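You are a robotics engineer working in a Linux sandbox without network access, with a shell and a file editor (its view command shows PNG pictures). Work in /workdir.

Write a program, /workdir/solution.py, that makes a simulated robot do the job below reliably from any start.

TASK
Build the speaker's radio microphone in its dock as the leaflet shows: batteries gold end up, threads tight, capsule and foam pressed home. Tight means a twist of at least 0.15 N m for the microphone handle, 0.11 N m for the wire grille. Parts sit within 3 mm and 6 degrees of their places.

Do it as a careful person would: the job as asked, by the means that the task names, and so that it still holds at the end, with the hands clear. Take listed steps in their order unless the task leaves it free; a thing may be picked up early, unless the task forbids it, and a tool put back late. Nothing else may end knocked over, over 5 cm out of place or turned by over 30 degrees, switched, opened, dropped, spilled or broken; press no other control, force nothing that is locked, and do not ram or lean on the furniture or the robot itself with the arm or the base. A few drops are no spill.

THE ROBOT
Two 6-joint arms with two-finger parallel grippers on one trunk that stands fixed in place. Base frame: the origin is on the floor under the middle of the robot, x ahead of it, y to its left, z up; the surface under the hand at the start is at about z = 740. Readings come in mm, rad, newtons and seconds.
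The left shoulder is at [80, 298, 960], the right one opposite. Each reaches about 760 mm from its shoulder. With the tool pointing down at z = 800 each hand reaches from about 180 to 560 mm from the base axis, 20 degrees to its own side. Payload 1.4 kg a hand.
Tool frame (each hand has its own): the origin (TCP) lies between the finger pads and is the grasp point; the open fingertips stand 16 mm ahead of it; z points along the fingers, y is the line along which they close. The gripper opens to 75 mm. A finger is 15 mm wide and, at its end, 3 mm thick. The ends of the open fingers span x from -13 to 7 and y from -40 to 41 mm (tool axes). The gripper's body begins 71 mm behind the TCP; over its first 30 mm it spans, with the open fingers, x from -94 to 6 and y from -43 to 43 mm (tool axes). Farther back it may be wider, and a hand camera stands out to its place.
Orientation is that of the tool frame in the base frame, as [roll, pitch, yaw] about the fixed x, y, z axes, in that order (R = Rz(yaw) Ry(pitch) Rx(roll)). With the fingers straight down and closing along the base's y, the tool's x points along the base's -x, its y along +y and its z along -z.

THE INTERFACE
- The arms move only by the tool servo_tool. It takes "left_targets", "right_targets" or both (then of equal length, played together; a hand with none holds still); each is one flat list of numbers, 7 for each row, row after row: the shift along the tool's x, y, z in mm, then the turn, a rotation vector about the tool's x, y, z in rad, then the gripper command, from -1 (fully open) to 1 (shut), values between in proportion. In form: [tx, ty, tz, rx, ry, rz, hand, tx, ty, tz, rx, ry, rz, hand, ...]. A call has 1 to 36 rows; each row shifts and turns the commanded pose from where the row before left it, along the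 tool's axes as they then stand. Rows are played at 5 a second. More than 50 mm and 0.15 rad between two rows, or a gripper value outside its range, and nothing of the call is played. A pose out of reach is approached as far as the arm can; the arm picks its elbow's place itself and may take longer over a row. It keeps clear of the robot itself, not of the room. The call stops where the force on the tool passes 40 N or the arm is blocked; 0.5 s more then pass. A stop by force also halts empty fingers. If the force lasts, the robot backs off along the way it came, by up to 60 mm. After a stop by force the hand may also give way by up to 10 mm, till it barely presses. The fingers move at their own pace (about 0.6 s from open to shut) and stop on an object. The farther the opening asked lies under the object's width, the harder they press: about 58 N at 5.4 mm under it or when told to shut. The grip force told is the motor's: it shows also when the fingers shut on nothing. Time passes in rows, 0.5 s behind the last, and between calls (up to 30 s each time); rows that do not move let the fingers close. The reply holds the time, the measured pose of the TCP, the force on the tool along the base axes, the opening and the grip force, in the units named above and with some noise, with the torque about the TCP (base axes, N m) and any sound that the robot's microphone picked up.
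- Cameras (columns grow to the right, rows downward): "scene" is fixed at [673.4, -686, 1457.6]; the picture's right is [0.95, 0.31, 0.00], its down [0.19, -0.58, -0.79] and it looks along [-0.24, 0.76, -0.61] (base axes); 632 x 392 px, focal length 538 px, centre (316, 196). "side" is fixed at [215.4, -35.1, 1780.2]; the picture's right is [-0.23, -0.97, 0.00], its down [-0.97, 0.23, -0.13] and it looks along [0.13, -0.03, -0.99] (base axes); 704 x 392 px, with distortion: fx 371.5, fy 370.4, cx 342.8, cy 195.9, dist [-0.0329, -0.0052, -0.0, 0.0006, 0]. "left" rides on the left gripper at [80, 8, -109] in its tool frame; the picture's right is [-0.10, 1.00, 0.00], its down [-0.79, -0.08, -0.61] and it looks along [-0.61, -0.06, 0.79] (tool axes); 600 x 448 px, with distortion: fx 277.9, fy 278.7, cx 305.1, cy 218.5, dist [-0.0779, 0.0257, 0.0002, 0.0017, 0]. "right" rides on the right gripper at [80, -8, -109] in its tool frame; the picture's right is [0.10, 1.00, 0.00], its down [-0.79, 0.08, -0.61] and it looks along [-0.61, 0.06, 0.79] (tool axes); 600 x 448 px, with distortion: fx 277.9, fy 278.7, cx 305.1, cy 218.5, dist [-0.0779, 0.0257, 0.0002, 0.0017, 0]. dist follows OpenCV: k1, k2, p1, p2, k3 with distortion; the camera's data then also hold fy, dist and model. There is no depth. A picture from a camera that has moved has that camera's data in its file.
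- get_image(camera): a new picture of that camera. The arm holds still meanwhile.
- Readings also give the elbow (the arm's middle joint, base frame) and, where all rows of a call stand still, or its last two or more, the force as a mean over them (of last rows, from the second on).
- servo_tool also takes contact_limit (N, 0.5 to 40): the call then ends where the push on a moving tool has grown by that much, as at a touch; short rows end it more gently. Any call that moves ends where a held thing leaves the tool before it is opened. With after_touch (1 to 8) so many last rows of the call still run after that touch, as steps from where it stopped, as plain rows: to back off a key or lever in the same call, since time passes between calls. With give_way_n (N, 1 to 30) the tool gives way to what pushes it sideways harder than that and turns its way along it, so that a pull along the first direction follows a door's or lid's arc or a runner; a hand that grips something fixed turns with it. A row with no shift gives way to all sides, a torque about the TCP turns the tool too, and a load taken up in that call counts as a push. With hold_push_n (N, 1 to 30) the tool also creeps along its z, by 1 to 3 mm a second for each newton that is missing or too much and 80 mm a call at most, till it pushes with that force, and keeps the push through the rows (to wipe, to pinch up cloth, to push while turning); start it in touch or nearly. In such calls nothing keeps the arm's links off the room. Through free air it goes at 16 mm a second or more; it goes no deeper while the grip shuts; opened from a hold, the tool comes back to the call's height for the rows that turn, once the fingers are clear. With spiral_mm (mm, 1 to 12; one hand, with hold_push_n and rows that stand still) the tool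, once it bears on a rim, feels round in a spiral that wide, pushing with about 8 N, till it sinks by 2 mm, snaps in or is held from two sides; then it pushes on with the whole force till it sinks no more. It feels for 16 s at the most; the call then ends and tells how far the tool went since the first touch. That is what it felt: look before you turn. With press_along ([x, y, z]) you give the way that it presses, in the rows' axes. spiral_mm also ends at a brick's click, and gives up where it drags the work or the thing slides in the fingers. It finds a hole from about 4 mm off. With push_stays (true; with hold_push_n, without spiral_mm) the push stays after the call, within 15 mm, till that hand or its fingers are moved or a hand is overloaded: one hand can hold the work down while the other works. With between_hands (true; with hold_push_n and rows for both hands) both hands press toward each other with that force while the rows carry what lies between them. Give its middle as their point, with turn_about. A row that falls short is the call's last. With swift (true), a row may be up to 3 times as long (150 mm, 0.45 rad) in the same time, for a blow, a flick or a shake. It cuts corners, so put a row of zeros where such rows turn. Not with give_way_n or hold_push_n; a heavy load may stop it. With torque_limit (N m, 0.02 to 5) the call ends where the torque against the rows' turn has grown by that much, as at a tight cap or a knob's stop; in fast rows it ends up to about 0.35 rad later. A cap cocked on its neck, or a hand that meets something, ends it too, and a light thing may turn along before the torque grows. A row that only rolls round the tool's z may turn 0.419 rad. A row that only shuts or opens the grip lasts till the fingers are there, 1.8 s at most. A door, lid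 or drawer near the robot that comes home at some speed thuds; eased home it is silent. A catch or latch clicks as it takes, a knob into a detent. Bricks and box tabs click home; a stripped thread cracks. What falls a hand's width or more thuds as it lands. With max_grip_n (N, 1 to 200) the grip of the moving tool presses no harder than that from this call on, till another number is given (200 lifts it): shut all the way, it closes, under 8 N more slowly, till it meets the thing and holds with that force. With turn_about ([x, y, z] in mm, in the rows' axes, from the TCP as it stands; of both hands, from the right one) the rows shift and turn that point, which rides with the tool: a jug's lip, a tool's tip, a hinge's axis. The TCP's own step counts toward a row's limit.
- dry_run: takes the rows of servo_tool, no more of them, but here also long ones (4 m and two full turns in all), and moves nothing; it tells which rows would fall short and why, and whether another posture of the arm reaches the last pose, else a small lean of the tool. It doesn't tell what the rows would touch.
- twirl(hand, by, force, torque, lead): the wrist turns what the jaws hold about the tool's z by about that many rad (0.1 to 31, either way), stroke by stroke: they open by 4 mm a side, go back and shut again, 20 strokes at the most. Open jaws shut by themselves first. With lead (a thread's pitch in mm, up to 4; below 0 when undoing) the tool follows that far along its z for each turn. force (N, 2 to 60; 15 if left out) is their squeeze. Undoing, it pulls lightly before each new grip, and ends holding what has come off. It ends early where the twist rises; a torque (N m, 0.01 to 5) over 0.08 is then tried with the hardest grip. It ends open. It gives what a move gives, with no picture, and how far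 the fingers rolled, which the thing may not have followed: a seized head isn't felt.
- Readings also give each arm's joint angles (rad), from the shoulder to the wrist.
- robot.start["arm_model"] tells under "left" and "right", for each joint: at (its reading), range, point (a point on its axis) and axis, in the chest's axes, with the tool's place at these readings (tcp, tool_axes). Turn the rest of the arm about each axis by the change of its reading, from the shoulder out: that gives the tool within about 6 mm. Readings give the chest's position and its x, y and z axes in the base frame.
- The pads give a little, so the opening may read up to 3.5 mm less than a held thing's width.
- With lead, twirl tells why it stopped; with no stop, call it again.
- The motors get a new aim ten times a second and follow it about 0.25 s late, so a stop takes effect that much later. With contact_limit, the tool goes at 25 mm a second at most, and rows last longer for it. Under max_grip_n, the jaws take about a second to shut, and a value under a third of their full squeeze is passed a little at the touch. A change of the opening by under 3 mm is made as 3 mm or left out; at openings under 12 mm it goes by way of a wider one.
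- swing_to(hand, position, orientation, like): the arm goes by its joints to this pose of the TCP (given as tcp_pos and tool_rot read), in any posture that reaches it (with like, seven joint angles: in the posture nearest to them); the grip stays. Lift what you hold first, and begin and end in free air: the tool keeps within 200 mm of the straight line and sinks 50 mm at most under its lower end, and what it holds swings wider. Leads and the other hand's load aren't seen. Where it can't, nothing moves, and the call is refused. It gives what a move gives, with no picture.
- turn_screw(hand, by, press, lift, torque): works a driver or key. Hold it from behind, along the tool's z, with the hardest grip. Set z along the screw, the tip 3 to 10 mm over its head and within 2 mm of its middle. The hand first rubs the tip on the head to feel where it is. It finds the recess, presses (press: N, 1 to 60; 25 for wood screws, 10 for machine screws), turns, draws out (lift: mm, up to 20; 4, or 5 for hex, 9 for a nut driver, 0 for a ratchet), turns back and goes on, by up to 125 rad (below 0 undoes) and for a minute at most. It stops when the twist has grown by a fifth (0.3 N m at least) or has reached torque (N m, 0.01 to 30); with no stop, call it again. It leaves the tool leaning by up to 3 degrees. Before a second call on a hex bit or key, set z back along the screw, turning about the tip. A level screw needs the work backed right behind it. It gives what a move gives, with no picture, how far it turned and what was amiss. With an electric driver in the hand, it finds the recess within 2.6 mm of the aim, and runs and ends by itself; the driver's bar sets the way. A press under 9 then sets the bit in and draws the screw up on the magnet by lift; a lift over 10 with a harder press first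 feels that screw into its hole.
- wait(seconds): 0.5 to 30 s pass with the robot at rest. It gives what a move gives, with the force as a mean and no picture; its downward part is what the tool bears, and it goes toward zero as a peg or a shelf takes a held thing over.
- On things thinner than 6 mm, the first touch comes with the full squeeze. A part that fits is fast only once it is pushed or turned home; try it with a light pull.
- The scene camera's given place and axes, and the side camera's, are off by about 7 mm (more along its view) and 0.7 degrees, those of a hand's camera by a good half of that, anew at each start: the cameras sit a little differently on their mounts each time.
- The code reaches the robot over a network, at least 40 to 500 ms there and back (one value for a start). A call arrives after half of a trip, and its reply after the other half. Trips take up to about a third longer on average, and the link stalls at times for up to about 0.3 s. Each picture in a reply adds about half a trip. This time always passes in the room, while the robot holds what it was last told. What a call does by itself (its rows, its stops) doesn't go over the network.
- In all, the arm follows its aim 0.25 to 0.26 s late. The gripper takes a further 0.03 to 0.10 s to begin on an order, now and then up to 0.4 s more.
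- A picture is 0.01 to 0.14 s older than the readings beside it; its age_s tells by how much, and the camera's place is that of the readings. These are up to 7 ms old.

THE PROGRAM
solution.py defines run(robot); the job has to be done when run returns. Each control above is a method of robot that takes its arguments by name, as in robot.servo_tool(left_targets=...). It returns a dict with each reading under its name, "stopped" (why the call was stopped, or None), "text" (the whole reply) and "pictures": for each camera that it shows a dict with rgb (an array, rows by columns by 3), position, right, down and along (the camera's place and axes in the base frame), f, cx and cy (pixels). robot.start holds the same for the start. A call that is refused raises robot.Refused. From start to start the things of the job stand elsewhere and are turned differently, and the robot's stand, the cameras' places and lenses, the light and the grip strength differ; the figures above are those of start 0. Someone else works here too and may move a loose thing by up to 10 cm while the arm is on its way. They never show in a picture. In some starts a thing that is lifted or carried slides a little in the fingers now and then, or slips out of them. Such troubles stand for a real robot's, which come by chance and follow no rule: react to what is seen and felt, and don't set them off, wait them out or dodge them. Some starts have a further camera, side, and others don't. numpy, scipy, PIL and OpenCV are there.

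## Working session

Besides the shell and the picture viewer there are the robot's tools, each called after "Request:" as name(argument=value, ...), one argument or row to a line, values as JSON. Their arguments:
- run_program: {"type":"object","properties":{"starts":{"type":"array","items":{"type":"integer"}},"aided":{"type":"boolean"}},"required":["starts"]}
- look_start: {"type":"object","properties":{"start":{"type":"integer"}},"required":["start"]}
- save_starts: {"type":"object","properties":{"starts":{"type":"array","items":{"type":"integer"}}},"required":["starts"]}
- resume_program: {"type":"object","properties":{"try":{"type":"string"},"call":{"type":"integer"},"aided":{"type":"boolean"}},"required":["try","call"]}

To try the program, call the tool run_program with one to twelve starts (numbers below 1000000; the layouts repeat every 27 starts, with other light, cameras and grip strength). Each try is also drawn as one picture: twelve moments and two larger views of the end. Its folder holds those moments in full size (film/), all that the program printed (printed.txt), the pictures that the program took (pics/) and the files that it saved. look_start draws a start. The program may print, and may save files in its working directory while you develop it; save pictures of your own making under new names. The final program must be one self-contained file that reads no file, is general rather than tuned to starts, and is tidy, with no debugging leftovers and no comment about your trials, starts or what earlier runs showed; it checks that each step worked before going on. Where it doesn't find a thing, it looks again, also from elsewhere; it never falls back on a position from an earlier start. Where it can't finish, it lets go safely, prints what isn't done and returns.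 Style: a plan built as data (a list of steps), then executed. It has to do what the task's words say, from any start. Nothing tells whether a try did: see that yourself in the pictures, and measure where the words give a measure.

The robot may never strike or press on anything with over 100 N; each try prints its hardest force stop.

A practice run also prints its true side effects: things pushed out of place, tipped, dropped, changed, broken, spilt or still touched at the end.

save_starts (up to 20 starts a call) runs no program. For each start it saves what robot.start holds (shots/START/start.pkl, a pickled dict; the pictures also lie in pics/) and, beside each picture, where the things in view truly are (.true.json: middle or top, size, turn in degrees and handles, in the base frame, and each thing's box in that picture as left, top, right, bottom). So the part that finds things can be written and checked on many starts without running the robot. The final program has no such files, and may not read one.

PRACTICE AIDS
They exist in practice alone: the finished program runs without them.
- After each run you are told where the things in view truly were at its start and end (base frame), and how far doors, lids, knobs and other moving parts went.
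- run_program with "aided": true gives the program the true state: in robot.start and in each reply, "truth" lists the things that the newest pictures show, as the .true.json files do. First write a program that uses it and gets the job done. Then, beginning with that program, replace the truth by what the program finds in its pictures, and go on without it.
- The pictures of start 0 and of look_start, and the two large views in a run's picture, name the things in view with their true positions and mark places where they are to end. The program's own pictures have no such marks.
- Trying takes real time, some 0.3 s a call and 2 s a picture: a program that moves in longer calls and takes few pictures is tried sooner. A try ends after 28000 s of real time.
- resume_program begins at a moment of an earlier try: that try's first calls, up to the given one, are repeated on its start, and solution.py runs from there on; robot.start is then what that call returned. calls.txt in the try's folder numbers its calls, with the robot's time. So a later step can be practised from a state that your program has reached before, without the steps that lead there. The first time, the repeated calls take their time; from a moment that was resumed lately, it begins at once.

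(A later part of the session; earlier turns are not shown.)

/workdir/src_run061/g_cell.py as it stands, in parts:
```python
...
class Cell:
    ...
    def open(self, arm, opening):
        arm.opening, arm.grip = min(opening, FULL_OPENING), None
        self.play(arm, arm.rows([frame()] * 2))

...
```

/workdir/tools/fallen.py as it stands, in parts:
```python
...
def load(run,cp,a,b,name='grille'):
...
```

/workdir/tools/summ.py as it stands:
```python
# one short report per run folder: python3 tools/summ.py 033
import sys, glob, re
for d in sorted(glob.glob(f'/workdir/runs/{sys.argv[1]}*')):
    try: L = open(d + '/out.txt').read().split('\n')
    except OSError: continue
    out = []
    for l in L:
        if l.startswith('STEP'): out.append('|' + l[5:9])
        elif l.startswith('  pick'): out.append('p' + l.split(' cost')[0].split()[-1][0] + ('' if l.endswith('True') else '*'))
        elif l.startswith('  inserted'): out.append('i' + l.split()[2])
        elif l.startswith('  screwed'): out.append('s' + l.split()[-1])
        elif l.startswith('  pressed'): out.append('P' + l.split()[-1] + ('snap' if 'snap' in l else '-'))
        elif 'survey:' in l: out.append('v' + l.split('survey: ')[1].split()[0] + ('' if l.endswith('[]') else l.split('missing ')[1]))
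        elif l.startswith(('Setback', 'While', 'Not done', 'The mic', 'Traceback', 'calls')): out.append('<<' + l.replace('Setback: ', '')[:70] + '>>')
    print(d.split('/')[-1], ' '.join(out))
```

Request:
run_program(
  starts=[2000,2001,2002,2003,2004,2005,2006,2007,2008,2009],
  aided=true,
)

```text
start 2000: the program ran to its end; ended at 1387 s after 620 calls; force stops 0; side effects: none; picture: runs/061_start2000/film.png
truly, at the start (base frame, mm): microphone dock middle [537.0, 32.0, 755.0], turned -91.0 degrees; battery barrel middle [578.0, 260.0, 778.0], turned -24.0 degrees; slim battery middle [567.0, 140.0, 765.0], turned 146.0 degrees; slim battery middle [375.0, 132.0, 765.0], turned 78.0 degrees; six-sided ring middle [522.0, -103.0, 744.0], turned -81.0 degrees; channel ring middle [397.0, -170.0, 744.0], turned 46.0 degrees; microphone handle middle [403.0, 45.0, 760.0], turned 26.0 degrees; microphone capsule middle [652.0, 73.0, 751.0], turned -160.0 degrees; wire grille middle [376.0, -88.0, 766.0], turned 79.0 degrees; foam windscreen middle [625.0, -82.0, 763.0], turned 50.0 degrees; capsule holder middle [448.0, -72.0, 748.0], turned -90.0 degrees; cell holder middle [448.0, 213.0, 753.0], turned -90.0 degrees; folded blue t-shirt middle [439.0, -437.0, 769.0], turned -89.0 degrees; folded blue t-shirt middle [435.0, -435.0, 749.0], turned -91.0 degrees; pizza box inner wall middle [476.0, 468.0, 741.0], turned to 0.0 degrees (shut 90.0, open 0.0)
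truly, at the end (base frame, mm): microphone dock middle [383.0, 371.0, 755.0], turned 73.0 degrees; battery barrel middle [383.0, 371.0, 788.0], turned 71.0 degrees; slim battery middle [380.0, 363.0, 813.0], turned -34.0 degrees; slim battery middle [386.0, 378.0, 813.0], turned 158.0 degrees; six-sided ring middle [383.0, 370.0, 897.0], turned -85.0 degrees; channel ring middle [383.0, 371.0, 906.0], turned 138.0 degrees; microphone handle middle [383.0, 371.0, 867.0], turned 83.0 degrees; microphone capsule middle [383.0, 371.0, 927.0], turned -103.0 degrees; wire grille middle [383.0, 371.0, 937.0], turned 154.0 degrees; foam windscreen middle [383.0, 371.0, 948.0], turned 68.0 degrees; pizza box left front ear middle [365.0, 524.0, 741.0], turned to -0.0 degrees (shut 90.0, open 0.0); folded blue t-shirt middle [439.0, -437.0, 769.0], turned -89.0 degrees; folded blue t-shirt middle [435.0, -435.0, 749.0], turned -91.0 degrees; pizza box left side middle [365.0, 641.0, 741.0], turned to 0.0 degrees (shut 90.0, open 0.0); pizza box inner wall middle [476.0, 468.0, 741.0], turned to 0.0 degrees (shut 90.0, open 0.0); pizza box wall top middle [476.0, 496.0, 741.0], turned to -0.0 degrees (shut 90.0, open 0.0)
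truly, parts that move: pizza box inner wall turns from 90 (shut) to 0 (open) degrees: 0 at the start, 0 to 0 on the way, 0 at the end; pizza box left front ear turns from 90 (shut) to 0 (open) degrees: -0 at the start, -0 to -0 on the way, -0 at the end; pizza box wall top turns from 90 (shut) to 0 (open) degrees: -0 at the start, -0 to -0 on the way, -0 at the end; pizza box front wall turns from 90 (shut) to 0 (open) degrees: -0 at the start, -0 to -0 on the way, -0 at the end; pizza box left side turns from 90 (shut) to 0 (open) degrees: 0 at the start, 0 to 0 on the way, 0 at the end; pizza box right front ear turns from 90 (shut) to 0 (open) degrees: -0 at the start, -0 to -0 on the way, -0 at the end
Setback: the battery is not where it should be.
The microphone is built.

start 2001: the program ran to its end; ended at 786 s after 408 calls; force stops 0; side effects: none; picture: runs/061_start2001/film.png
truly, at the start (base frame, mm): microphone dock middle [453.0, -104.0, 755.0], turned -95.0 degrees; battery barrel middle [524.0, 99.0, 778.0], turned -72.0 degrees; slim battery middle [306.0, -145.0, 765.0], turned 48.0 degrees; slim battery middle [333.0, 187.0, 765.0], turned 20.0 degrees; six-sided ring middle [552.0, 178.0, 744.0], turned 111.0 degrees; channel ring middle [614.0, 73.0, 744.0], turned -170.0 degrees; microphone handle middle [318.0, -66.0, 760.0], turned 19.0 degrees; microphone capsule middle [510.0, 30.0, 751.0], turned -73.0 degrees; wire grille middle [621.0, -174.0, 766.0], turned -179.0 degrees; foam windscreen middle [495.0, -268.0, 763.0], turned -55.0 degrees; cell holder middle [398.0, 63.0, 753.0], turned -90.0 degrees; capsule holder middle [398.0, -222.0, 748.0], turned -90.0 degrees; pizza box inner wall middle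 [426.0, 318.0, 741.0], turned to 0.0 degrees (shut 90.0, open 0.0); pizza box wall top middle [426.0, 346.0, 741.0], turned to -0.0 degrees (shut 90.0, open 0.0); pizza box left front ear middle [315.0, 374.0, 741.0], turned to -0.0 degrees (shut 90.0, open 0.0); pizza box front wall middle [426.0, 374.0, 741.0], turned to -0.0 degrees (shut 90.0, open 0.0)
truly, at the end (base frame, mm): microphone dock middle [417.0, 228.0, 755.0], turned 179.0 degrees; battery barrel middle [417.0, 228.0, 788.0], turned -3.0 degrees; slim battery middle [425.0, 227.0, 813.0], turned -169.0 degrees; slim battery middle [409.0, 229.0, 813.0], turned 77.0 degrees; six-sided ring middle [417.0, 228.0, 897.0], turned 14.0 degrees; channel ring middle [417.0, 229.0, 906.0], turned 176.0 degrees; microphone handle middle [417.0, 228.0, 867.0], turned 165.0 degrees; microphone capsule middle [417.0, 228.0, 927.0], turned 89.0 degrees; wire grille middle [417.0, 228.0, 937.0], turned -89.0 degrees; foam windscreen middle [417.0, 228.0, 948.0], turned 6.0 degrees; pizza box left side middle [315.0, 491.0, 741.0], turned to 0.0 degrees (shut 90.0, open 0.0); folded blue t-shirt middle [389.0, -587.0, 769.0], turned -89.0 degrees; pizza box left front ear middle [315.0, 374.0, 741.0], turned to -0.0 degrees (shut 90.0, open 0.0); pizza box left back ear middle [315.0, 607.0, 741.0], turned to 0.0 degrees (shut 90.0, open 0.0); folded blue t-shirt middle [385.0, -585.0, 749.0], turned -91.0 degrees; pizza box middle [426.0, 491.0, 741.0], turned 0.0 degrees
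truly, parts that move: pizza box inner wall turns from 90 (shut) to 0 (open) degrees: 0 at the start, 0 to 0 on the way, 0 at the end; pizza box wall top turns from 90 (shut) to 0 (open) degrees: -0 at the start, -0 to -0 on the way, -0 at the end; pizza box left front ear turns from 90 (shut) to 0 (open) degrees: -0 at the start, -0 to -0 on the way, -0 at the end; pizza box front wall turns from 90 (shut) to 0 (open) degrees: -0 at the start, -0 to -0 on the way, -0 at the end; pizza box left side turns from 90 (shut) to 0 (open) degrees: 0 at the start, 0 to 0 on the way, 0 at the end; pizza box right front ear turns from 90 (shut) to 0 (open) degrees: -0 at the start, -0 to -0 on the way, -0 at the end; pizza box left back ear turns from 90 (shut) to 0 (open) degrees: 0 at the start, 0 to 0 on the way, 0 at the end
The microphone is built.

start 2002: the program ran to its end; ended at 852 s after 431 calls; force stops 0; side effects: none; picture: runs/061_start2002/film.png
truly, at the start (base frame, mm): microphone dock middle [445.0, 105.0, 755.0], turned 48.0 degrees; battery barrel middle [373.0, 247.0, 778.0], turned 11.0 degrees; slim battery middle [241.0, 347.0, 765.0], turned 112.0 degrees; slim battery middle [311.0, 23.0, 765.0], turned 101.0 degrees; six-sided ring middle [283.0, 88.0, 744.0], turned -131.0 degrees; channel ring middle [214.0, 172.0, 744.0], turned 46.0 degrees; microphone handle middle [485.0, 281.0, 760.0], turned -6.0 degrees; microphone capsule middle [388.0, -64.0, 751.0], turned 21.0 degrees; wire grille middle [551.0, -174.0, 766.0], turned -55.0 degrees; foam windscreen middle [215.0, -20.0, 763.0], turned 146.0 degrees; cell holder middle [298.0, 213.0, 753.0], turned -90.0 degrees; capsule holder middle [298.0, -72.0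, 748.0], turned -90.0 degrees; pizza box inner wall middle [326.0, 468.0, 741.0], turned to 0.0 degrees (shut 90.0, open 0.0); pizza box wall top middle [326.0, 496.0, 741.0], turned to -0.0 degrees (shut 90.0, open 0.0); pizza box front wall middle [326.0, 524.0, 741.0], turned to -0.0 degrees (shut 90.0, open 0.0); pizza box right front ear middle [438.0, 524.0, 741.0], turned to -0.0 degrees (shut 90.0, open 0.0)
truly, at the end (base frame, mm): microphone dock middle [337.0, 377.0, 755.0], turned 88.0 degrees; battery barrel middle [337.0, 377.0, 788.0], turned 86.0 degrees; slim battery middle [338.0, 385.0, 813.0], turned 166.0 degrees; six-sided ring middle [337.0, 377.0, 897.0], turned -78.0 degrees; microphone handle middle [337.0, 377.0, 867.0], turned -105.0 degrees; microphone capsule middle [337.0, 377.0, 927.0], turned -94.0 degrees; wire grille middle [337.0, 377.0, 937.0], turned 81.0 degrees; foam windscreen middle [337.0, 377.0, 948.0], turned -65.0 degrees; folded blue t-shirt middle [289.0, -437.0, 769.0], turned -89.0 degrees; folded blue t-shirt middle [285.0, -435.0, 749.0], turned -91.0 degrees; pizza box left front ear middle [215.0, 524.0, 741.0], turned to -0.0 degrees (shut 90.0, open 0.0); pizza box wall top middle [326.0, 496.0, 741.0], turned to -0.0 degrees (shut 90.0, open 0.0); pizza box inner wall middle [326.0, 468.0, 741.0], turned to 0.0 degrees (shut 90.0, open 0.0); pizza box front wall middle [326.0, 524.0, 741.0], turned to -0.0 degrees (shut 90.0, open 0.0); pizza box left side middle [215.0, 641.0, 741.0], turned to 0.0 degrees (shut 90.0, open 0.0); pizza box middle [326.0, 641.0, 741.0], turned 0.0 degrees
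truly, parts that move: pizza box inner wall turns from 90 (shut) to 0 (open) degrees: 0 at the start, 0 to 0 on the way, 0 at the end; pizza box wall top turns from 90 (shut) to 0 (open) degrees: -0 at the start, -0 to -0 on the way, -0 at the end; pizza box front wall turns from 90 (shut) to 0 (open) degrees: -0 at the start, -0 to -0 on the way, -0 at the end; pizza box right front ear turns from 90 (shut) to 0 (open) degrees: -0 at the start, -0 to -0 on the way, -0 at the end; pizza box left front ear turns from 90 (shut) to 0 (open) degrees: -0 at the start, -0 to -0 on the way, -0 at the end; pizza box left side turns from 90 (shut) to 0 (open) degrees: 0 at the start, 0 to 0 on the way, 0 at the end
Setback: the right arm was stopped: stopped in row 22 (right hand): the held thing left the tool; the commanded pose is now the measured one.
The microphone is built.

start 2003: the program ran to its end; ended at 945 s after 438 calls; force stops 0; side effects: none; picture: runs/061_start2003/film.png
truly, at the start (base frame, mm): microphone dock middle [400.0, -102.0, 755.0], turned 90.0 degrees; battery barrel middle [321.0, 184.0, 778.0], turned 43.0 degrees; slim battery middle [603.0, 69.0, 765.0], turned 13.0 degrees; slim battery middle [479.0, 49.0, 765.0], turned 160.0 degrees; six-sided ring middle [545.0, 180.0, 744.0], turned 138.0 degrees; channel ring middle [601.0, -130.0, 744.0], turned 60.0 degrees; microphone handle middle [573.0, -63.0, 760.0], turned 55.0 degrees; microphone capsule middle [549.0, 58.0, 751.0], turned -102.0 degrees; wire grille middle [547.0, -209.0, 766.0], turned -123.0 degrees; foam windscreen middle [559.0, -335.0, 763.0], turned 13.0 degrees; cell holder middle [398.0, 63.0, 753.0], turned -90.0 degrees; capsule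 holder middle [398.0, -222.0, 748.0], turned -90.0 degrees; pizza box inner wall middle [426.0, 318.0, 741.0], turned to 0.0 degrees (shut 90.0, open 0.0); pizza box left front ear middle [315.0, 374.0, 741.0], turned to -0.0 degrees (shut 90.0, open 0.0); pizza box wall top middle [426.0, 346.0, 741.0], turned to -0.0 degrees (shut 90.0, open 0.0); pizza box front wall middle [426.0, 374.0, 741.0], turned to -0.0 degrees (shut 90.0, open 0.0)
truly, at the end (base frame, mm): microphone dock middle [333.0, -93.0, 755.0], turned 101.0 degrees; battery barrel middle [333.0, -94.0, 788.0], turned 99.0 degrees; slim battery middle [333.0, -101.0, 813.0], turned -46.0 degrees; slim battery middle [332.0, -86.0, 813.0], turned -69.0 degrees; six-sided ring middle [332.0, -94.0, 897.0], turned 174.0 degrees; channel ring middle [332.0, -93.0, 906.0], turned -130.0 degrees; microphone handle middle [333.0, -94.0, 867.0], turned -57.0 degrees; microphone capsule middle [333.0, -94.0, 927.0], turned -158.0 degrees; wire grille middle [333.0, -94.0, 937.0], turned 94.0 degrees; foam windscreen middle [333.0, -94.0, 948.0], turned 178.0 degrees; folded blue t-shirt middle [389.0, -587.0, 769.0], turned -89.0 degrees; pizza box left front ear middle [315.0, 374.0, 741.0], turned to -0.0 degrees (shut 90.0, open 0.0); folded blue t-shirt middle [385.0, -585.0, 749.0], turned -91.0 degrees; pizza box middle [426.0, 491.0, 741.0], turned 0.0 degrees; pizza box front wall middle [426.0, 374.0, 741.0], turned to -0.0 degrees (shut 90.0, open 0.0); pizza box back wall middle [426.0, 608.0, 741.0], turned to -0.0 degrees (shut 90.0, open 0.0)
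truly, parts that move: pizza box inner wall turns from 90 (shut) to 0 (open) degrees: 0 at the start, 0 to 0 on the way, 0 at the end; pizza box left front ear turns from 90 (shut) to 0 (open) degrees: -0 at the start, -0 to -0 on the way, -0 at the end; pizza box wall top turns from 90 (shut) to 0 (open) degrees: -0 at the start, -0 to -0 on the way, -0 at the end; pizza box front wall turns from 90 (shut) to 0 (open) degrees: -0 at the start, -0 to -0 on the way, -0 at the end; pizza box left side turns from 90 (shut) to 0 (open) degrees: 0 at the start, 0 to 0 on the way, 0 at the end; pizza box right front ear turns from 90 (shut) to 0 (open) degrees: -0 at the start, -0 to -0 on the way, -0 at the end; pizza box left back ear turns from 90 (shut) to 0 (open) degrees: 0 at the start, 0 to 0 on the way, 0 at the end; pizza box back wall turns from 90 (shut) to 0 (open) degrees: -0 at the start, -0 to -0 on the way, -0 at the end
Setback: a fingertip reaches too far into the ring.
The microphone is built.

start 2004: the program ran to its end; ended at 860 s after 444 calls; force stops 0; side effects: none; picture: runs/061_start2004/film.png
truly, at the start (base frame, mm): microphone dock middle [397.0, -2.0, 755.0], turned 151.0 degrees; battery barrel middle [365.0, 114.0, 778.0], turned -23.0 degrees; slim battery middle [693.0, 106.0, 765.0], turned 99.0 degrees; slim battery middle [562.0, 242.0, 765.0], turned -175.0 degrees; six-sided ring middle [540.0, -128.0, 744.0], turned -12.0 degrees; channel ring middle [608.0, -28.0, 744.0], turned -2.0 degrees; microphone handle middle [563.0, 149.0, 760.0], turned 142.0 degrees; microphone capsule middle [363.0, -134.0, 751.0], turned 5.0 degrees; wire grille middle [542.0, 2.0, 766.0], turned 167.0 degrees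; foam windscreen middle [385.0, -228.0, 763.0], turned 7.0 degrees; pizza box left front ear middle [364.0, 474.0, 741.0], turned to -0.0 degrees (shut 90.0, open 0.0); capsule holder middle [448.0, -122.0, 748.0], turned -90.0 degrees; pizza box left side middle [364.0, 591.0, 741.0], turned to 0.0 degrees (shut 90.0, open 0.0); pizza box front wall middle [476.0, 475.0, 741.0], turned to -0.0 degrees (shut 90.0, open 0.0); pizza box wall top middle [476.0, 446.0, 741.0], turned to -0.0 degrees (shut 90.0, open 0.0); pizza box inner wall middle [476.0, 418.0, 741.0], turned to 0.0 degrees (shut 90.0, open 0.0)
truly, at the end (base frame, mm): microphone dock middle [392.0, 327.0, 755.0], turned -61.0 degrees; battery barrel middle [392.0, 328.0, 788.0], turned -62.0 degrees; slim battery middle [388.0, 335.0, 813.0], turned 165.0 degrees; slim battery middle [395.0, 320.0, 813.0], turned -65.0 degrees; six-sided ring middle [392.0, 327.0, 897.0], turned -154.0 degrees; channel ring middle [392.0, 328.0, 906.0], turned 103.0 degrees; microphone handle middle [392.0, 328.0, 867.0], turned -109.0 degrees; microphone capsule middle [392.0, 327.0, 927.0], turned 101.0 degrees; wire grille middle [392.0, 327.0, 937.0], turned -135.0 degrees; foam windscreen middle [392.0, 327.0, 948.0], turned 99.0 degrees; pizza box left front ear middle [364.0, 474.0, 741.0], turned to -0.0 degrees (shut 90.0, open 0.0); pizza box left side middle [364.0, 591.0, 741.0], turned to 0.0 degrees (shut 90.0, open 0.0); folded blue t-shirt middle [440.0, -487.0, 769.0], turned -89.0 degrees; folded blue t-shirt middle [435.0, -485.0, 749.0], turned -91.0 degrees; pizza box left back ear middle [365.0, 708.0, 741.0], turned to 0.0 degrees (shut 90.0, open 0.0); pizza box front wall middle [476.0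, 475.0, 741.0], turned to -0.0 degrees (shut 90.0, open 0.0)
truly, parts that move: pizza box left front ear turns from 90 (shut) to 0 (open) degrees: -0 at the start, -0 to -0 on the way, -0 at the end; pizza box left side turns from 90 (shut) to 0 (open) degrees: 0 at the start, 0 to 0 on the way, 0 at the end; pizza box front wall turns from 90 (shut) to 0 (open) degrees: -0 at the start, -0 to -0 on the way, -0 at the end; pizza box wall top turns from 90 (shut) to 0 (open) degrees: -0 at the start, -0 to -0 on the way, -0 at the end; pizza box inner wall turns from 90 (shut) to 0 (open) degrees: 0 at the start, 0 to 0 on the way, 0 at the end; pizza box right front ear turns from 90 (shut) to 0 (open) degrees: -0 at the start, -0 to -0 on the way, -0 at the end; pizza box left back ear turns from 90 (shut) to 0 (open) degrees: 0 at the start, 0 to 0 on the way, 0 at the end
Setback: the grille is not where it should be.
The microphone is built.

start 2005: the program ran to its end; ended at 814 s after 413 calls; force stops 0; side effects: none; picture: runs/061_start2005/film.png
truly, at the start (base frame, mm): microphone dock middle [401.0, -74.0, 755.0], turned -92.0 degrees; battery barrel middle [449.0, 33.0, 778.0], turned -130.0 degrees; slim battery middle [486.0, -16.0, 765.0], turned 171.0 degrees; slim battery middle [513.0, -109.0, 765.0], turned 180.0 degrees; six-sided ring middle [266.0, 21.0, 744.0], turned 37.0 degrees; channel ring middle [580.0, -123.0, 744.0], turned -76.0 degrees; microphone handle middle [512.0, 143.0, 760.0], turned 10.0 degrees; microphone capsule middle [250.0, -95.0, 751.0], turned -87.0 degrees; wire grille middle [274.0, -296.0, 766.0], turned 137.0 degrees; foam windscreen middle [484.0, -220.0, 763.0], turned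 45.0 degrees; cell holder middle [348.0, 113.0, 753.0], turned -90.0 degrees; capsule holder middle [348.0, -172.0, 748.0], turned -90.0 degrees; pizza box inner wall middle [376.0, 368.0, 741.0], turned to 0.0 degrees (shut 90.0, open 0.0); pizza box wall top middle [376.0, 396.0, 741.0], turned to -0.0 degrees (shut 90.0, open 0.0); folded blue t-shirt middle [339.0, -537.0, 769.0], turned -89.0 degrees; folded blue t-shirt middle [335.0, -535.0, 749.0], turned -91.0 degrees
truly, at the end (base frame, mm): microphone dock middle [344.0, -62.0, 755.0], turned -3.0 degrees; battery barrel middle [344.0, -62.0, 788.0], turned 177.0 degrees; slim battery middle [336.0, -61.0, 813.0], turned -71.0 degrees; slim battery middle [352.0, -63.0, 813.0], turned -65.0 degrees; six-sided ring middle [343.0, -62.0, 897.0], turned 74.0 degrees; channel ring middle [344.0, -62.0, 906.0], turned -170.0 degrees; microphone handle middle [344.0, -62.0, 867.0], turned -155.0 degrees; microphone capsule middle [344.0, -62.0, 927.0], turned -170.0 degrees; wire grille middle [344.0, -62.0, 937.0], turned 179.0 degrees; foam windscreen middle [344.0, -62.0, 948.0], turned 65.0 degrees; folded blue t-shirt middle [339.0, -537.0, 769.0], turned -89.0 degrees; folded blue t-shirt middle [335.0, -535.0, 749.0], turned -91.0 degrees; pizza box left side middle [265.0, 541.0, 741.0], turned to 0.0 degrees (shut 90.0, open 0.0); pizza box left front ear middle [265.0, 424.0, 741.0], turned to -0.0 degrees (shut 90.0, open 0.0); pizza box middle [376.0, 541.0, 741.0], turned 0.0 degrees; pizza box left back ear middle [265.0, 657.0, 741.0], turned to 0.0 degrees (shut 90.0, open 0.0)
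truly, parts that move: pizza box inner wall turns from 90 (shut) to 0 (open) degrees: 0 at the start, 0 to 0 on the way, 0 at the end; pizza box wall top turns from 90 (shut) to 0 (open) degrees: -0 at the start, -0 to -0 on the way, -0 at the end; pizza box left front ear turns from 90 (shut) to 0 (open) degrees: -0 at the start, -0 to -0 on the way, -0 at the end; pizza box front wall turns from 90 (shut) to 0 (open) degrees: -0 at the start, -0 to -0 on the way, -0 at the end; pizza box right front ear turns from 90 (shut) to 0 (open) degrees: -0 at the start, -0 to -0 on the way, -0 at the end; pizza box left side turns from 90 (shut) to 0 (open) degrees: 0 at the start, 0 to 0 on the way, 0 at the end; pizza box left back ear turns from 90 (shut) to 0 (open) degrees: 0 at the start, 0 to 0 on the way, 0 at the end
Setback: the handle is not where it should be.
Setback: the dock is not where it should be.
The microphone is built.

start 2006: the program ran to its end; ended at 703 s after 420 calls; force stops 0; side effects: none; picture: runs/061_start2006/film.png
truly, at the start (base frame, mm): microphone dock middle [412.0, 84.0, 755.0], turned 96.0 degrees; battery barrel middle [510.0, 72.0, 778.0], turned -91.0 degrees; slim battery middle [332.0, -41.0, 765.0], turned 50.0 degrees; slim battery middle [498.0, 226.0, 765.0], turned -16.0 degrees; six-sided ring middle [571.0, 331.0, 744.0], turned 148.0 degrees; channel ring middle [627.0, -7.0, 744.0], turned 49.0 degrees; microphone handle middle [413.0, 411.0, 760.0], turned 168.0 degrees; microphone capsule middle [604.0, -75.0, 751.0], turned -109.0 degrees; wire grille middle [391.0, -129.0, 766.0], turned 130.0 degrees; foam windscreen middle [594.0, 79.0, 763.0], turned 3.0 degrees; folded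 blue t-shirt middle [389.0, -387.0, 769.0], turned -89.0 degrees; folded blue t-shirt middle [385.0, -385.0, 749.0], turned -91.0 degrees; cell holder middle [398.0, 263.0, 753.0], turned -90.0 degrees; pizza box inner wall middle [426.0, 518.0, 741.0], turned to 0.0 degrees (shut 90.0, open 0.0); pizza box left front ear middle [315.0, 574.0, 741.0], turned to -0.0 degrees (shut 90.0, open 0.0); pizza box wall top middle [426.0, 546.0, 741.0], turned to -0.0 degrees (shut 90.0, open 0.0)
truly, at the end (base frame, mm): microphone dock middle [345.0, 91.0, 755.0], turned 164.0 degrees; battery barrel middle [345.0, 91.0, 788.0], turned -17.0 degrees; slim battery middle [353.0, 88.0, 813.0], turned 16.0 degrees; six-sided ring middle [345.0, 91.0, 897.0], turned 127.0 degrees; channel ring middle [345.0, 91.0, 906.0], turned 58.0 degrees; microphone handle middle [345.0, 91.0, 867.0], turned 151.0 degrees; microphone capsule middle [345.0, 91.0, 927.0], turned -147.0 degrees; foam windscreen middle [345.0, 91.0, 948.0], turned -43.0 degrees; pizza box left front ear middle [315.0, 574.0, 741.0], turned to -0.0 degrees (shut 90.0, open 0.0); folded blue t-shirt middle [389.0, -387.0, 769.0], turned -89.0 degrees; folded blue t-shirt middle [385.0, -385.0, 749.0], turned -91.0 degrees; pizza box inner wall middle [426.0, 518.0, 741.0], turned to 0.0 degrees (shut 90.0, open 0.0); pizza box wall top middle [426.0, 546.0, 741.0], turned to -0.0 degrees (shut 90.0, open 0.0); pizza box front wall middle [426.0, 574.0, 741.0], turned to -0.0 degrees (shut 90.0, open 0.0); pizza box left side middle [315.0, 691.0, 741.0], turned to 0.0 degrees (shut 90.0, open 0.0); cell holder middle [398.0, 263.0, 753.0], turned -90.0 degrees
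truly, parts that move: pizza box inner wall turns from 90 (shut) to 0 (open) degrees: 0 at the start, 0 to 0 on the way, 0 at the end; pizza box left front ear turns from 90 (shut) to 0 (open) degrees: -0 at the start, -0 to -0 on the way, -0 at the end; pizza box wall top turns from 90 (shut) to 0 (open) degrees: -0 at the start, -0 to -0 on the way, -0 at the end; pizza box front wall turns from 90 (shut) to 0 (open) degrees: -0 at the start, -0 to -0 on the way, -0 at the end; pizza box left side turns from 90 (shut) to 0 (open) degrees: 0 at the start, 0 to 0 on the way, 0 at the end; pizza box right front ear turns from 90 (shut) to 0 (open) degrees: -0 at the start, -0 to -0 on the way, -0 at the end
The microphone is built.

start 2007: the program ran to its end; ended at 706 s after 370 calls; force stops 0; side effects: none; picture: runs/061_start2007/film.png
truly, at the start (base frame, mm): microphone dock middle [478.0, -66.0, 755.0], turned -176.0 degrees; battery barrel middle [331.0, 242.0, 778.0], turned 42.0 degrees; slim battery middle [437.0, -189.0, 765.0], turned -153.0 degrees; slim battery middle [568.0, -75.0, 765.0], turned -150.0 degrees; six-sided ring middle [528.0, 63.0, 744.0], turned 75.0 degrees; channel ring middle [307.0, -12.0, 744.0], turned -76.0 degrees; microphone handle middle [476.0, 194.0, 760.0], turned -67.0 degrees; microphone capsule middle [590.0, -159.0, 751.0], turned 86.0 degrees; wire grille middle [303.0, -272.0, 766.0], turned -32.0 degrees; foam windscreen middle [475.0, -286.0, 763.0], turned 20.0 degrees; capsule holder middle [348.0, -172.0, 748.0], turned -90.0 degrees; cell holder middle [348.0, 113.0, 753.0], turned -90.0 degrees; folded blue t-shirt middle [339.0, -537.0, 769.0], turned -89.0 degrees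; folded blue t-shirt middle [335.0, -535.0, 749.0], turned -91.0 degrees; pizza box inner wall middle [376.0, 368.0, 741.0], turned to 0.0 degrees (shut 90.0, open 0.0); pizza box wall top middle [376.0, 396.0, 741.0], turned to -0.0 degrees (shut 90.0, open 0.0)
truly, at the end (base frame, mm): microphone dock middle [362.0, -79.0, 755.0], turned 101.0 degrees; battery barrel middle [362.0, -79.0, 788.0], turned 100.0 degrees; slim battery middle [362.0, -86.0, 813.0], turned -49.0 degrees; slim battery middle [361.0, -70.0, 813.0], turned -170.0 degrees; six-sided ring middle [361.0, -78.0, 897.0], turned 46.0 degrees; channel ring middle [362.0, -78.0, 906.0], turned 160.0 degrees; microphone handle middle [362.0, -78.0, 867.0], turned 177.0 degrees; microphone capsule middle [362.0, -78.0, 927.0], turned 128.0 degrees; wire grille middle [362.0, -78.0, 937.0], turned -141.0 degrees; foam windscreen middle [362.0, -78.0, 948.0], turned 153.0 degrees; folded blue t-shirt middle [339.0, -537.0, 769.0], turned -89.0 degrees; pizza box left side middle [265.0, 541.0, 741.0], turned to 0.0 degrees (shut 90.0, open 0.0); pizza box left front ear middle [265.0, 424.0, 741.0], turned to -0.0 degrees (shut 90.0, open 0.0); folded blue t-shirt middle [335.0, -535.0, 749.0], turned -91.0 degrees; pizza box middle [376.0, 541.0, 741.0], turned 0.0 degrees; pizza box front wall middle [376.0, 424.0, 741.0], turned to -0.0 degrees (shut 90.0, open 0.0)
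truly, parts that move: pizza box inner wall turns from 90 (shut) to 0 (open) degrees: 0 at the start, 0 to 0 on the way, 0 at the end; pizza box wall top turns from 90 (shut) to 0 (open) degrees: -0 at the start, -0 to -0 on the way, -0 at the end; pizza box left front ear turns from 90 (shut) to 0 (open) degrees: -0 at the start, -0 to -0 on the way, -0 at the end; pizza box front wall turns from 90 (shut) to 0 (open) degrees: -0 at the start, -0 to -0 on the way, -0 at the end; pizza box right front ear turns from 90 (shut) to 0 (open) degrees: -0 at the start, -0 to -0 on the way, -0 at the end; pizza box left side turns from 90 (shut) to 0 (open) degrees: 0 at the start, 0 to 0 on the way, 0 at the end; pizza box left back ear turns from 90 (shut) to 0 (open) degrees: 0 at the start, 0 to 0 on the way, 0 at the end
The microphone is built.

start 2008: the program ran to its end; ended at 659 s after 371 calls; force stops 0; side effects: none; picture: runs/061_start2008/film.png
truly, at the start (base frame, mm): microphone dock middle [425.0, 305.0, 755.0], turned 173.0 degrees; battery barrel middle [205.0, 133.0, 778.0], turned 121.0 degrees; slim battery middle [350.0, 70.0, 765.0], turned -169.0 degrees; slim battery middle [248.0, -79.0, 765.0], turned 34.0 degrees; six-sided ring middle [449.0, 149.0, 744.0], turned 70.0 degrees; channel ring middle [339.0, 22.0, 744.0], turned -4.0 degrees; microphone handle middle [410.0, -97.0, 760.0], turned 178.0 degrees; microphone capsule middle [232.0, -34.0, 751.0], turned 65.0 degrees; wire grille middle [461.0, -20.0, 766.0], turned -146.0 degrees; foam windscreen middle [271.0, -176.0, 763.0], turned 86.0 degrees; folded blue t-shirt middle [289.0, -437.0, 769.0], turned -89.0 degrees; folded blue t-shirt middle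 [285.0, -435.0, 749.0], turned -91.0 degrees; cell holder middle [298.0, 213.0, 753.0], turned -90.0 degrees; pizza box inner wall middle [326.0, 468.0, 741.0], turned to 0.0 degrees (shut 90.0, open 0.0); pizza box wall top middle [326.0, 496.0, 741.0], turned to -0.0 degrees (shut 90.0, open 0.0); pizza box front wall middle [326.0, 524.0, 741.0], turned to -0.0 degrees (shut 90.0, open 0.0)
truly, at the end (base frame, mm): microphone dock middle [425.0, 305.0, 755.0], turned 173.0 degrees; battery barrel middle [425.0, 305.0, 787.0], turned 172.0 degrees; slim battery middle [433.0, 303.0, 813.0], turned -109.0 degrees; six-sided ring middle [425.0, 306.0, 897.0], turned 95.0 degrees; channel ring middle [425.0, 305.0, 906.0], turned 76.0 degrees; microphone handle middle [425.0, 305.0, 867.0], turned -122.0 degrees; wire grille middle [425.0, 305.0, 937.0], turned -115.0 degrees; foam windscreen middle [425.0, 305.0, 948.0], turned -78.0 degrees; folded blue t-shirt middle [289.0, -437.0, 769.0], turned -89.0 degrees; pizza box left front ear middle [215.0, 524.0, 741.0], turned to -0.0 degrees (shut 90.0, open 0.0); folded blue t-shirt middle [285.0, -435.0, 749.0], turned -91.0 degrees; pizza box wall top middle [326.0, 496.0, 741.0], turned to -0.0 degrees (shut 90.0, open 0.0); pizza box inner wall middle [326.0, 468.0, 741.0], turned to 0.0 degrees (shut 90.0, open 0.0); pizza box front wall middle [326.0, 524.0, 741.0], turned to -0.0 degrees (shut 90.0, open 0.0); pizza box left side middle [215.0, 641.0, 741.0], turned to 0.0 degrees (shut 90.0, open 0.0); pizza box middle [326.0, 641.0, 741.0], turned 0.0 degrees
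truly, parts that move: pizza box inner wall turns from 90 (shut) to 0 (open) degrees: 0 at the start, 0 to 0 on the way, 0 at the end; pizza box wall top turns from 90 (shut) to 0 (open) degrees: -0 at the start, -0 to -0 on the way, -0 at the end; pizza box front wall turns from 90 (shut) to 0 (open) degrees: -0 at the start, -0 to -0 on the way, -0 at the end; pizza box right front ear turns from 90 (shut) to 0 (open) degrees: -0 at the start, -0 to -0 on the way, -0 at the end; pizza box left front ear turns from 90 (shut) to 0 (open) degrees: -0 at the start, -0 to -0 on the way, -0 at the end; pizza box left side turns from 90 (shut) to 0 (open) degrees: 0 at the start, 0 to 0 on the way, 0 at the end
The microphone is built.

start 2009: the program ran to its end; ended at 802 s after 426 calls; force stops 0; side effects: none; picture: runs/061_start2009/film.png
truly, at the start (base frame, mm): microphone dock middle [527.0, 61.0, 755.0], turned 102.0 degrees; battery barrel middle [471.0, 237.0, 778.0], turned 107.0 degrees; slim battery middle [313.0, 234.0, 765.0], turned 42.0 degrees; slim battery middle [312.0, 175.0, 765.0], turned -11.0 degrees; six-sided ring middle [492.0, 329.0, 744.0], turned -27.0 degrees; channel ring middle [575.0, -56.0, 744.0], turned -11.0 degrees; microphone handle middle [354.0, 59.0, 760.0], turned -26.0 degrees; microphone capsule middle [638.0, -224.0, 751.0], turned -116.0 degrees; wire grille middle [480.0, -125.0, 766.0], turned 127.0 degrees; foam windscreen middle [615.0, -132.0, 763.0], turned -90.0 degrees; folded blue t-shirt middle [389.0, -437.0, 769.0], turned -89.0 degrees; cell holder middle [398.0, 213.0, 753.0], turned -90.0 degrees; folded blue t-shirt middle [385.0, -435.0, 749.0], turned -91.0 degrees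; pizza box inner wall middle [426.0, 468.0, 741.0], turned to 0.0 degrees (shut 90.0, open 0.0); capsule holder middle [398.0, -72.0, 748.0], turned -90.0 degrees; pizza box wall top middle [426.0, 496.0, 741.0], turned to -0.0 degrees (shut 90.0, open 0.0)
truly, at the end (base frame, mm): microphone dock middle [311.0, -187.0, 755.0], turned -154.0 degrees; battery barrel middle [311.0, -187.0, 788.0], turned 25.0 degrees; slim battery middle [303.0, -190.0, 813.0], turned 84.0 degrees; slim battery middle [318.0, -184.0, 813.0], turned 63.0 degrees; six-sided ring middle [311.0, -187.0, 897.0], turned -121.0 degrees; channel ring middle [311.0, -187.0, 906.0], turned 12.0 degrees; microphone handle middle [311.0, -187.0, 867.0], turned 125.0 degrees; microphone capsule middle [311.0, -187.0, 927.0], turned 124.0 degrees; wire grille middle [311.0, -187.0, 937.0], turned -142.0 degrees; foam windscreen middle [311.0, -187.0, 948.0], turned -87.0 degrees; pizza box left front ear middle [315.0, 524.0, 741.0], turned to -0.0 degrees (shut 90.0, open 0.0); folded blue t-shirt middle [389.0, -437.0, 769.0], turned -89.0 degrees; folded blue t-shirt middle [385.0, -435.0, 749.0], turned -91.0 degrees; pizza box left side middle [315.0, 641.0, 741.0], turned to 0.0 degrees (shut 90.0, open 0.0); pizza box wall top middle [426.0, 496.0, 741.0], turned to -0.0 degrees (shut 90.0, open 0.0); pizza box inner wall middle [426.0, 468.0, 741.0], turned to 0.0 degrees (shut 90.0, open 0.0)
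truly, parts that move: pizza box inner wall turns from 90 (shut) to 0 (open) degrees: 0 at the start, 0 to 0 on the way, 0 at the end; pizza box wall top turns from 90 (shut) to 0 (open) degrees: -0 at the start, -0 to -0 on the way, -0 at the end; pizza box left front ear turns from 90 (shut) to 0 (open) degrees: -0 at the start, -0 to -0 on the way, -0 at the end; pizza box front wall turns from 90 (shut) to 0 (open) degrees: -0 at the start, -0 to -0 on the way, -0 at the end; pizza box left side turns from 90 (shut) to 0 (open) degrees: 0 at the start, 0 to 0 on the way, 0 at the end; pizza box right front ear turns from 90 (shut) to 0 (open) degrees: -0 at the start, -0 to -0 on the way, -0 at the end
Setback: the right arm was stopped: stopped in row 4 (right hand): the held thing left the tool; the commanded pose is now the measured one.
Setback: the six-sided ring is not where it should be.
Setback: the left arm was stopped: stopped in row 2 (left hand): the held thing left the tool; the commanded pose is now the measured one.
The microphone is built.
```

```bash
cd /workdir; cp solution_v2.py solution.py; python3 tools/summ.py 061
```

```text
061_start2000 v14 |dock pl |barr pl i8 |batt pl i15 |batt pl i6 <<the battery is not where it should be.>> v3 |batt |hand pl i10 s13.0 |six- pr* pl i32 iT41 iT36 iT59 |chan pl i10 |caps pl* pl i4 P24snap |gril pl i7 s12.6 |foam pr* pl i10 P15snap <<The microphone is built.>> <<calls 621 cpu 195>>
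061_start2001 v14 |dock pl |barr pl i9 |batt pl i4 |batt pl i4 |hand pl i9 s12.8 |six- pl i4 |chan pl i7 |caps pl i6 P16snap |gril pr* pl i7 s12.7 |foam pr* pl i12 P17snap <<The microphone is built.>> <<calls 409 cpu 170>>
061_start2002 v14 |dock pl |barr pl i8 |batt pl i10 |batt pl i4 |hand pl i6 s12.7 |six- pl i9 |chan pl i8 |caps pl i6 P27snap |gril pr* <<the right arm was stopped: stopped in row 22 (right hand): the held th>> v3 |gril pr* pl i36 s12.7 |foam pl i7 P15snap <<The microphone is built.>> <<calls 432 cpu 243>>
061_start2003 v14 |dock pr |barr pl i14 |batt pl i7 |batt pl i11 |hand pr i17 s12.8 |six- pl <<a fingertip reaches too far into the ring.>> v6 |six- pl i4 |chan pr i7 |caps pl i9 P27snap |gril pr i8 s12.6 |foam pr i15 P17snap <<The microphone is built.>> <<calls 439 cpu 173>>
061_start2004 v14 |dock pl |barr pl i6 |batt pl i7 |batt pl* pl i6 |hand pl* pl i5 s12.9 |six- pr* pl i3 |chan pr* pl i7 |caps pl i7 P20snap |gril pl <<the grille is not where it should be.>> v3 |gril pl i7 s12.7 |foam pl i8 P18snap <<The microphone is built.>> <<calls 445 cpu 198>>
061_start2005 v14 |dock pl |barr pr i6 |batt pr i5 |batt pr i8 |hand pl <<the handle is not where it should be.>> v3 |hand pr <<the dock is not where it should be.>> v6 |hand pr i11 s13.2 |six- pr i7 |chan pr i6 |caps pl i5 P19snap |gril pr i6 s13.1 |foam pr i11 P16snap <<The microphone is built.>> <<calls 414 cpu 172>>
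061_start2006 v14 |dock pl |barr pl i11 |batt pl i7 |batt pl i8 |hand pl i10 s12.8 |six- pl i6 |chan pl* pl i5 |caps pr* pl i9 P22snap |gril pl i7 s12.7 |foam pl i12 P15snap <<The microphone is built.>> <<calls 421 cpu 197>>
061_start2007 v14 |dock pr |barr pl i9 |batt pr i4 |batt pr i6 |hand pl i6 s12.7 |six- pl i6 |chan pr i5 |caps pr i7 P19snap |gril pr i10 s12.8 |foam pr i10 P16snap <<The microphone is built.>> <<calls 371 cpu 163>>
061_start2008 v14 |dock |barr pl i6 |batt pl i4 |batt pl i4 |hand pr* pl i5 s12.9 |six- pl i4 |chan pl i9 |caps pr* pl i6 P18snap |gril pl i9 s12.7 |foam pl i10 P14snap <<The microphone is built.>> <<calls 372 cpu 206>>
061_start2009 v14 |dock pl |barr pl i11 |batt pl i8 |batt pr i4 |hand pr <<the right arm was stopped: stopped in row 4 (right hand): the held thi>> v3 |hand pr i7 s12.7 |six- pl* <<the six-sided ring is not where it should be.>> v3 |six- pl* <<the left arm was stopped: stopped in row 2 (left hand): the held thing>> v3 |six- pr i6 |chan pr i7 |caps pr* pr i5 P25snap |gril pr i8 s12.6 |foam pr i9 P16snap <<The microphone is built.>> <<calls 427 cpu 185>>
```

```bash
cd /workdir; cat > tools/lastseen.py <<'E'
# the last true place of each part in a logged run, against the dock
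import sys,pickle,glob,numpy as np,gc
Z={'battery barrel':787.5,'slim battery':813,'microphone handle':867,'six-sided ring':897,'channel ring':906,'microphone capsule':927,'wire grille':937,'foam windscreen':947.5}
for run in sorted(glob.glob(f'/workdir/runs/{sys.argv[1]}_*')):
    log=pickle.load(open(run+'/log.pkl','rb')); last={}
    for n,k,r in log:
        T=r.get('truth') or []; dock=[t for t in T if t['name']=='microphone dock']
        for name in Z:
            ts=[t for t in T if t['name']==name]
            if dock and len(ts)==(2 if name=='slim battery' else 1):
                last[name]=[(np.hypot(*np.subtract(t['centre'],dock[0]['centre'])[:2])-(8 if name=='slim battery' else 0),t['centre'][2]-Z[name],t['tilt']) for t in ts]
    a=np.abs(np.array([x for v in last.values() for x in v])); print(run[-13:],len(a),'parts; worst off-axis %.1f height %.1f tilt %.0f'%tuple(a.max(0)))
    del log; gc.collect()
E
python3 tools/lastseen.py 061; grep -v checkpoint runs/061_start2000/out.txt | sed -n '/STEP six/,/STEP chan/p' | cut -c1-175; grep -v checkpoint runs/061_start2005/out.txt | grep -B6 -A3 "dock is not" | cut -c1-175
```

```text
061_start2000 9 parts; worst off-axis 1.0 height 0.5 tilt 0
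061_start2001 9 parts; worst off-axis 1.0 height 0.5 tilt 0
061_start2002 9 parts; worst off-axis 1.4 height 0.5 tilt 0
061_start2003 9 parts; worst off-axis 1.4 height 0.5 tilt 0
061_start2004 9 parts; worst off-axis 1.0 height 0.5 tilt 0
061_start2005 9 parts; worst off-axis 1.0 height 0.5 tilt 0
061_start2006 9 parts; worst off-axis 0.7 height 0.5 tilt 0
061_start2007 9 parts; worst off-axis 1.4 height 0.5 tilt 0
061_start2008 9 parts; worst off-axis 1.0 height 0.5 tilt 0
061_start2009 9 parts; worst off-axis 0.5 height 0.5 tilt 0
STEP six-sided ring
  pick six-sided ring right cost 8.0 opening 28 direct False
  [214] r w28.3 six-sid:0.95/199/0.9 est [516.  -95.5 744.1] t0.2 y39 | [522.0, -103.0, 744.0] t0 y-81.0 z[740.0, 749.0]
  [218] r w28.3 six-sid:0.94/215/0.8 est [516.3 -95.6 744. ] t0.2 y39 | [522.0, -103.0, 744.0] t0 y-81.0 z[740.0, 749.0]
  [221] r w7.6 six-sid:0.94/193/0.8 est [518.4 -94.  783.3] t1.1 y38 | [524.0, -101.0, 784.0] t0 y-82.0 z[779.0, 789.0]
  [223] r w7.6 six-sid:0.92/193/0.8 est [370.4  35.4 785.1] t0.1 y14 | [377.0, 28.0, 786.0] t1 y-106.0 z[781.0, 791.0]
  [229] r w23.6 six-sid:0.95/201/0.9 est [369.5  36.8 744.1] t0.1 y15 | [376.0, 30.0, 744.0] t0 y-105.0 z[740.0, 749.0]
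  pick six-sided ring left cost 1.0 opening 28 direct True
  [232] l w28.3 six-sid:0.93/209/0.9 est [369.5  36.5 744.1] t0.2 y15 | [376.0, 30.0, 744.0] t0 y-105.0 z[740.0, 749.0]
  [236] l w28.3 six-sid:0.90/235/0.8 est [369.5  36.5 744.2] t0.4 y15 | [376.0, 30.0, 744.0] t0 y-105.0 z[740.0, 749.0]
  [239] l w7.6 six-sid:0.89/190/0.7 est [371.2  35.2 784.9] t1.7 y14 | [378.0, 28.0, 785.0] t0 y-106.0 z[780.0, 789.0]
  [242] l w7.6 six-sid:0.84/191/0.7 dock:0.60/289/0.7 est [377.2 380.5 943.2] t0.7 y31 | [386.0, 372.0, 942.0] t2 y-89.0 z[937.0, 948.0]
  insert six-sided ring tip [-10.6  14.9   2.7] slant 1
  [245] l w7.6 six-sid:0.83/188/0.7 dock:0.63/298/0.7 est [375.  378.7 929.3] t0.3 y31 | [383.0, 370.0, 929.0] t2 y-90.0 z[924.0, 935.0]
  [253] l w7.4 six-sid:0.85/186/0.7 dock:0.63/299/0.7 est [374.4 378.  927.4] t0.5 y31 | [383.0, 370.0, 928.0] t2 y-89.0 z[923.0, 933.0]
  [262] l w7.4 six-sid:0.78/189/0.7 dock:0.62/296/0.7 est [374.4 378.1 927.7] t0.5 y31 | [383.0, 370.0, 928.0] t2 y-89.0 z[923.0, 934.0]
  [269] l w7.4 six-sid:0.80/188/0.7 dock:0.63/300/0.7 est [374.8 378.2 926.8] t0.4 y31 | [383.0, 370.0, 927.0] t2 y-89.0 z[921.0, 933.0]
  inserted after 32 calls at [ 0.8  2.1 25.2]
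  insert None tip [0.4 0.2 8.1] slant 0
  [281] l w35.5 dock:0.59/288/0.7 est [374.2 377.8 754.7] t0.5 y-104 | [383.0, 371.0, 755.0] t0 y73.0 z[740.0, 770.0]
  [290] l w35.5 dock:0.61/288/0.7 est [373.9 378.  754.7] t0.5 y-104 | [383.0, 371.0, 755.0] t0 y73.0 z[740.0, 770.0]
  [303] l w35.5 dock:0.60/287/0.7 est [374.3 378.1 754.7] t0.5 y-105 | [383.0, 371.0, 755.0] t0 y73.0 z[740.0, 770.0]
  [305] l w35.5 dock:0.60/288/0.7 est [374.1 377.9 754.7] t0.5 y-105 | [383.0, 371.0, 755.0] t0 y73.0 z[740.0, 770.0]
  [314] l w35.5 dock:0.58/288/0.7 est [374.3 377.4 754.7] t0.5 y-105 | [383.0, 371.0, 755.0] t0 y73.0 z[740.0, 770.0]
  inserted after T41 calls at [-0.8 -0.3 10.4]
  insert None tip [ 0.4 -0.4  8.1] slant 0
  [325] l w35.5 dock:0.63/291/0.7 est [374.6 378.3 754.7] t0.5 y-105 | [383.0, 371.0, 755.0] t0 y73.0 z[740.0, 770.0]
  [334] l w34.9 dock:0.66/292/0.7 est [374.7 378.5 754.7] t0.5 y-105 | [383.0, 371.0, 755.0] t0 y73.0 z[740.0, 770.0]
  [343] l w34.9 dock:0.66/293/0.7 est [374.8 378.5 754.7] t0.5 y-105 | [383.0, 371.0, 755.0] t0 y73.0 z[740.0, 770.0]
  [352] l w34.9 dock:0.64/291/0.7 est [374.9 378.5 754.7] t0.5 y-105 | [383.0, 371.0, 755.0] t0 y73.0 z[740.0, 770.0]
  inserted after T36 calls at [-0.2  2.3 19.8]
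  insert None tip [-0.  -0.5  8.1] slant 0
  [366] l w34.9 dock:0.64/286/0.7 est [375.  378.7 754.7] t0.5 y-105 | [383.0, 371.0, 755.0] t0 y73.0 z[740.0, 770.0]
  [381] l w34.9 dock:0.69/288/0.7 est [374.8 378.6 754.7] t0.5 y-105 | [383.0, 371.0, 755.0] t0 y73.0 z[740.0, 770.0]
  [386] l w34.9 dock:0.69/290/0.7 est [374.9 378.8 754.7] t0.5 y-105 | [383.0, 371.0, 755.0] t0 y73.0 z[740.0, 770.0]
  [400] l w34.9 dock:0.66/288/0.7 est [375.1 378.9 754.8] t0.5 y-105 | [383.0, 371.0, 755.0] t0 y73.0 z[740.0, 770.0]
  [404] l w34.9 dock:0.67/287/0.7 est [375.  378.9 754.8] t0.5 y-105 | [383.0, 371.0, 755.0] t0 y73.0 z[740.0, 770.0]
  [412] l w34.9 dock:0.67/289/0.7 est [375.  378.9 754.8] t0.5 y-104 | [383.0, 371.0, 755.0] t0 y73.0 z[740.0, 770.0]
  [415] l w34.9 dock:0.68/289/0.7 est [375.  379.  754.8] t0.5 y-104 | [383.0, 371.0, 755.0] t0 y73.0 z[740.0, 770.0]
  [417] l w34.9 dock:0.67/286/0.7 est [375.  379.  754.8] t0.5 y-104 | [383.0, 371.0, 755.0] t0 y73.0 z[740.0, 770.0]
  inserted after T59 calls at [-1.  -0.5  4.2]
STEP channel ring
STEP handle
  pick handle right cost 4.3 opening 58 direct True
  [133] r w58.0 handle:0.65/253/1.0 est [441.1 110.1 759.1] t89.6 y-138 | [453.0, 107.0, 760.0] t89 y132.0 z[732.0, 787.0]
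  [136] r w58.0 handle:0.60/271/1.0 est [441.1 110.3 759.3] t89.4 y-138 | [453.0, 107.0, 760.0] t89 y132.0 z[732.0, 787.0]
  [139] r w38.2 handle:0.61/272/1.0 est [442.6 107.  806.6] t88.5 y-136 | [454.0, 104.0, 806.0] t89 y133.0 z[778.0, 834.0]
  [145] r w38.2 handle:0.61/271/1.0 dock:0.33/153/0.4 est [330.1 -60.2 905.1] t0.9 y-45 | [343.0, -63.0, 905.0] t1 y-74.0 z[852.0, 959.0]
Setback: the dock is not where it should be.
  [148] r w38.2 handle:0.68/271/1.0 est [ 381.6 -316.5  831.7] t0.9 y-75 | [395.0, -318.0, 832.0] t1 y-104.0 z[779.0, 884.0]
  [154] r w54.1 handle:0.61/191/1.0 est [ 385.2 -317.7  792.3] t0.2 y-75 | [398.0, -319.0, 792.0] t0 y-104.0 z[740.0, 845.0]
  [154] review at [array([ 385.2, -317.7,  792.3]), array([331.6, -61.7, 760. ])]
```

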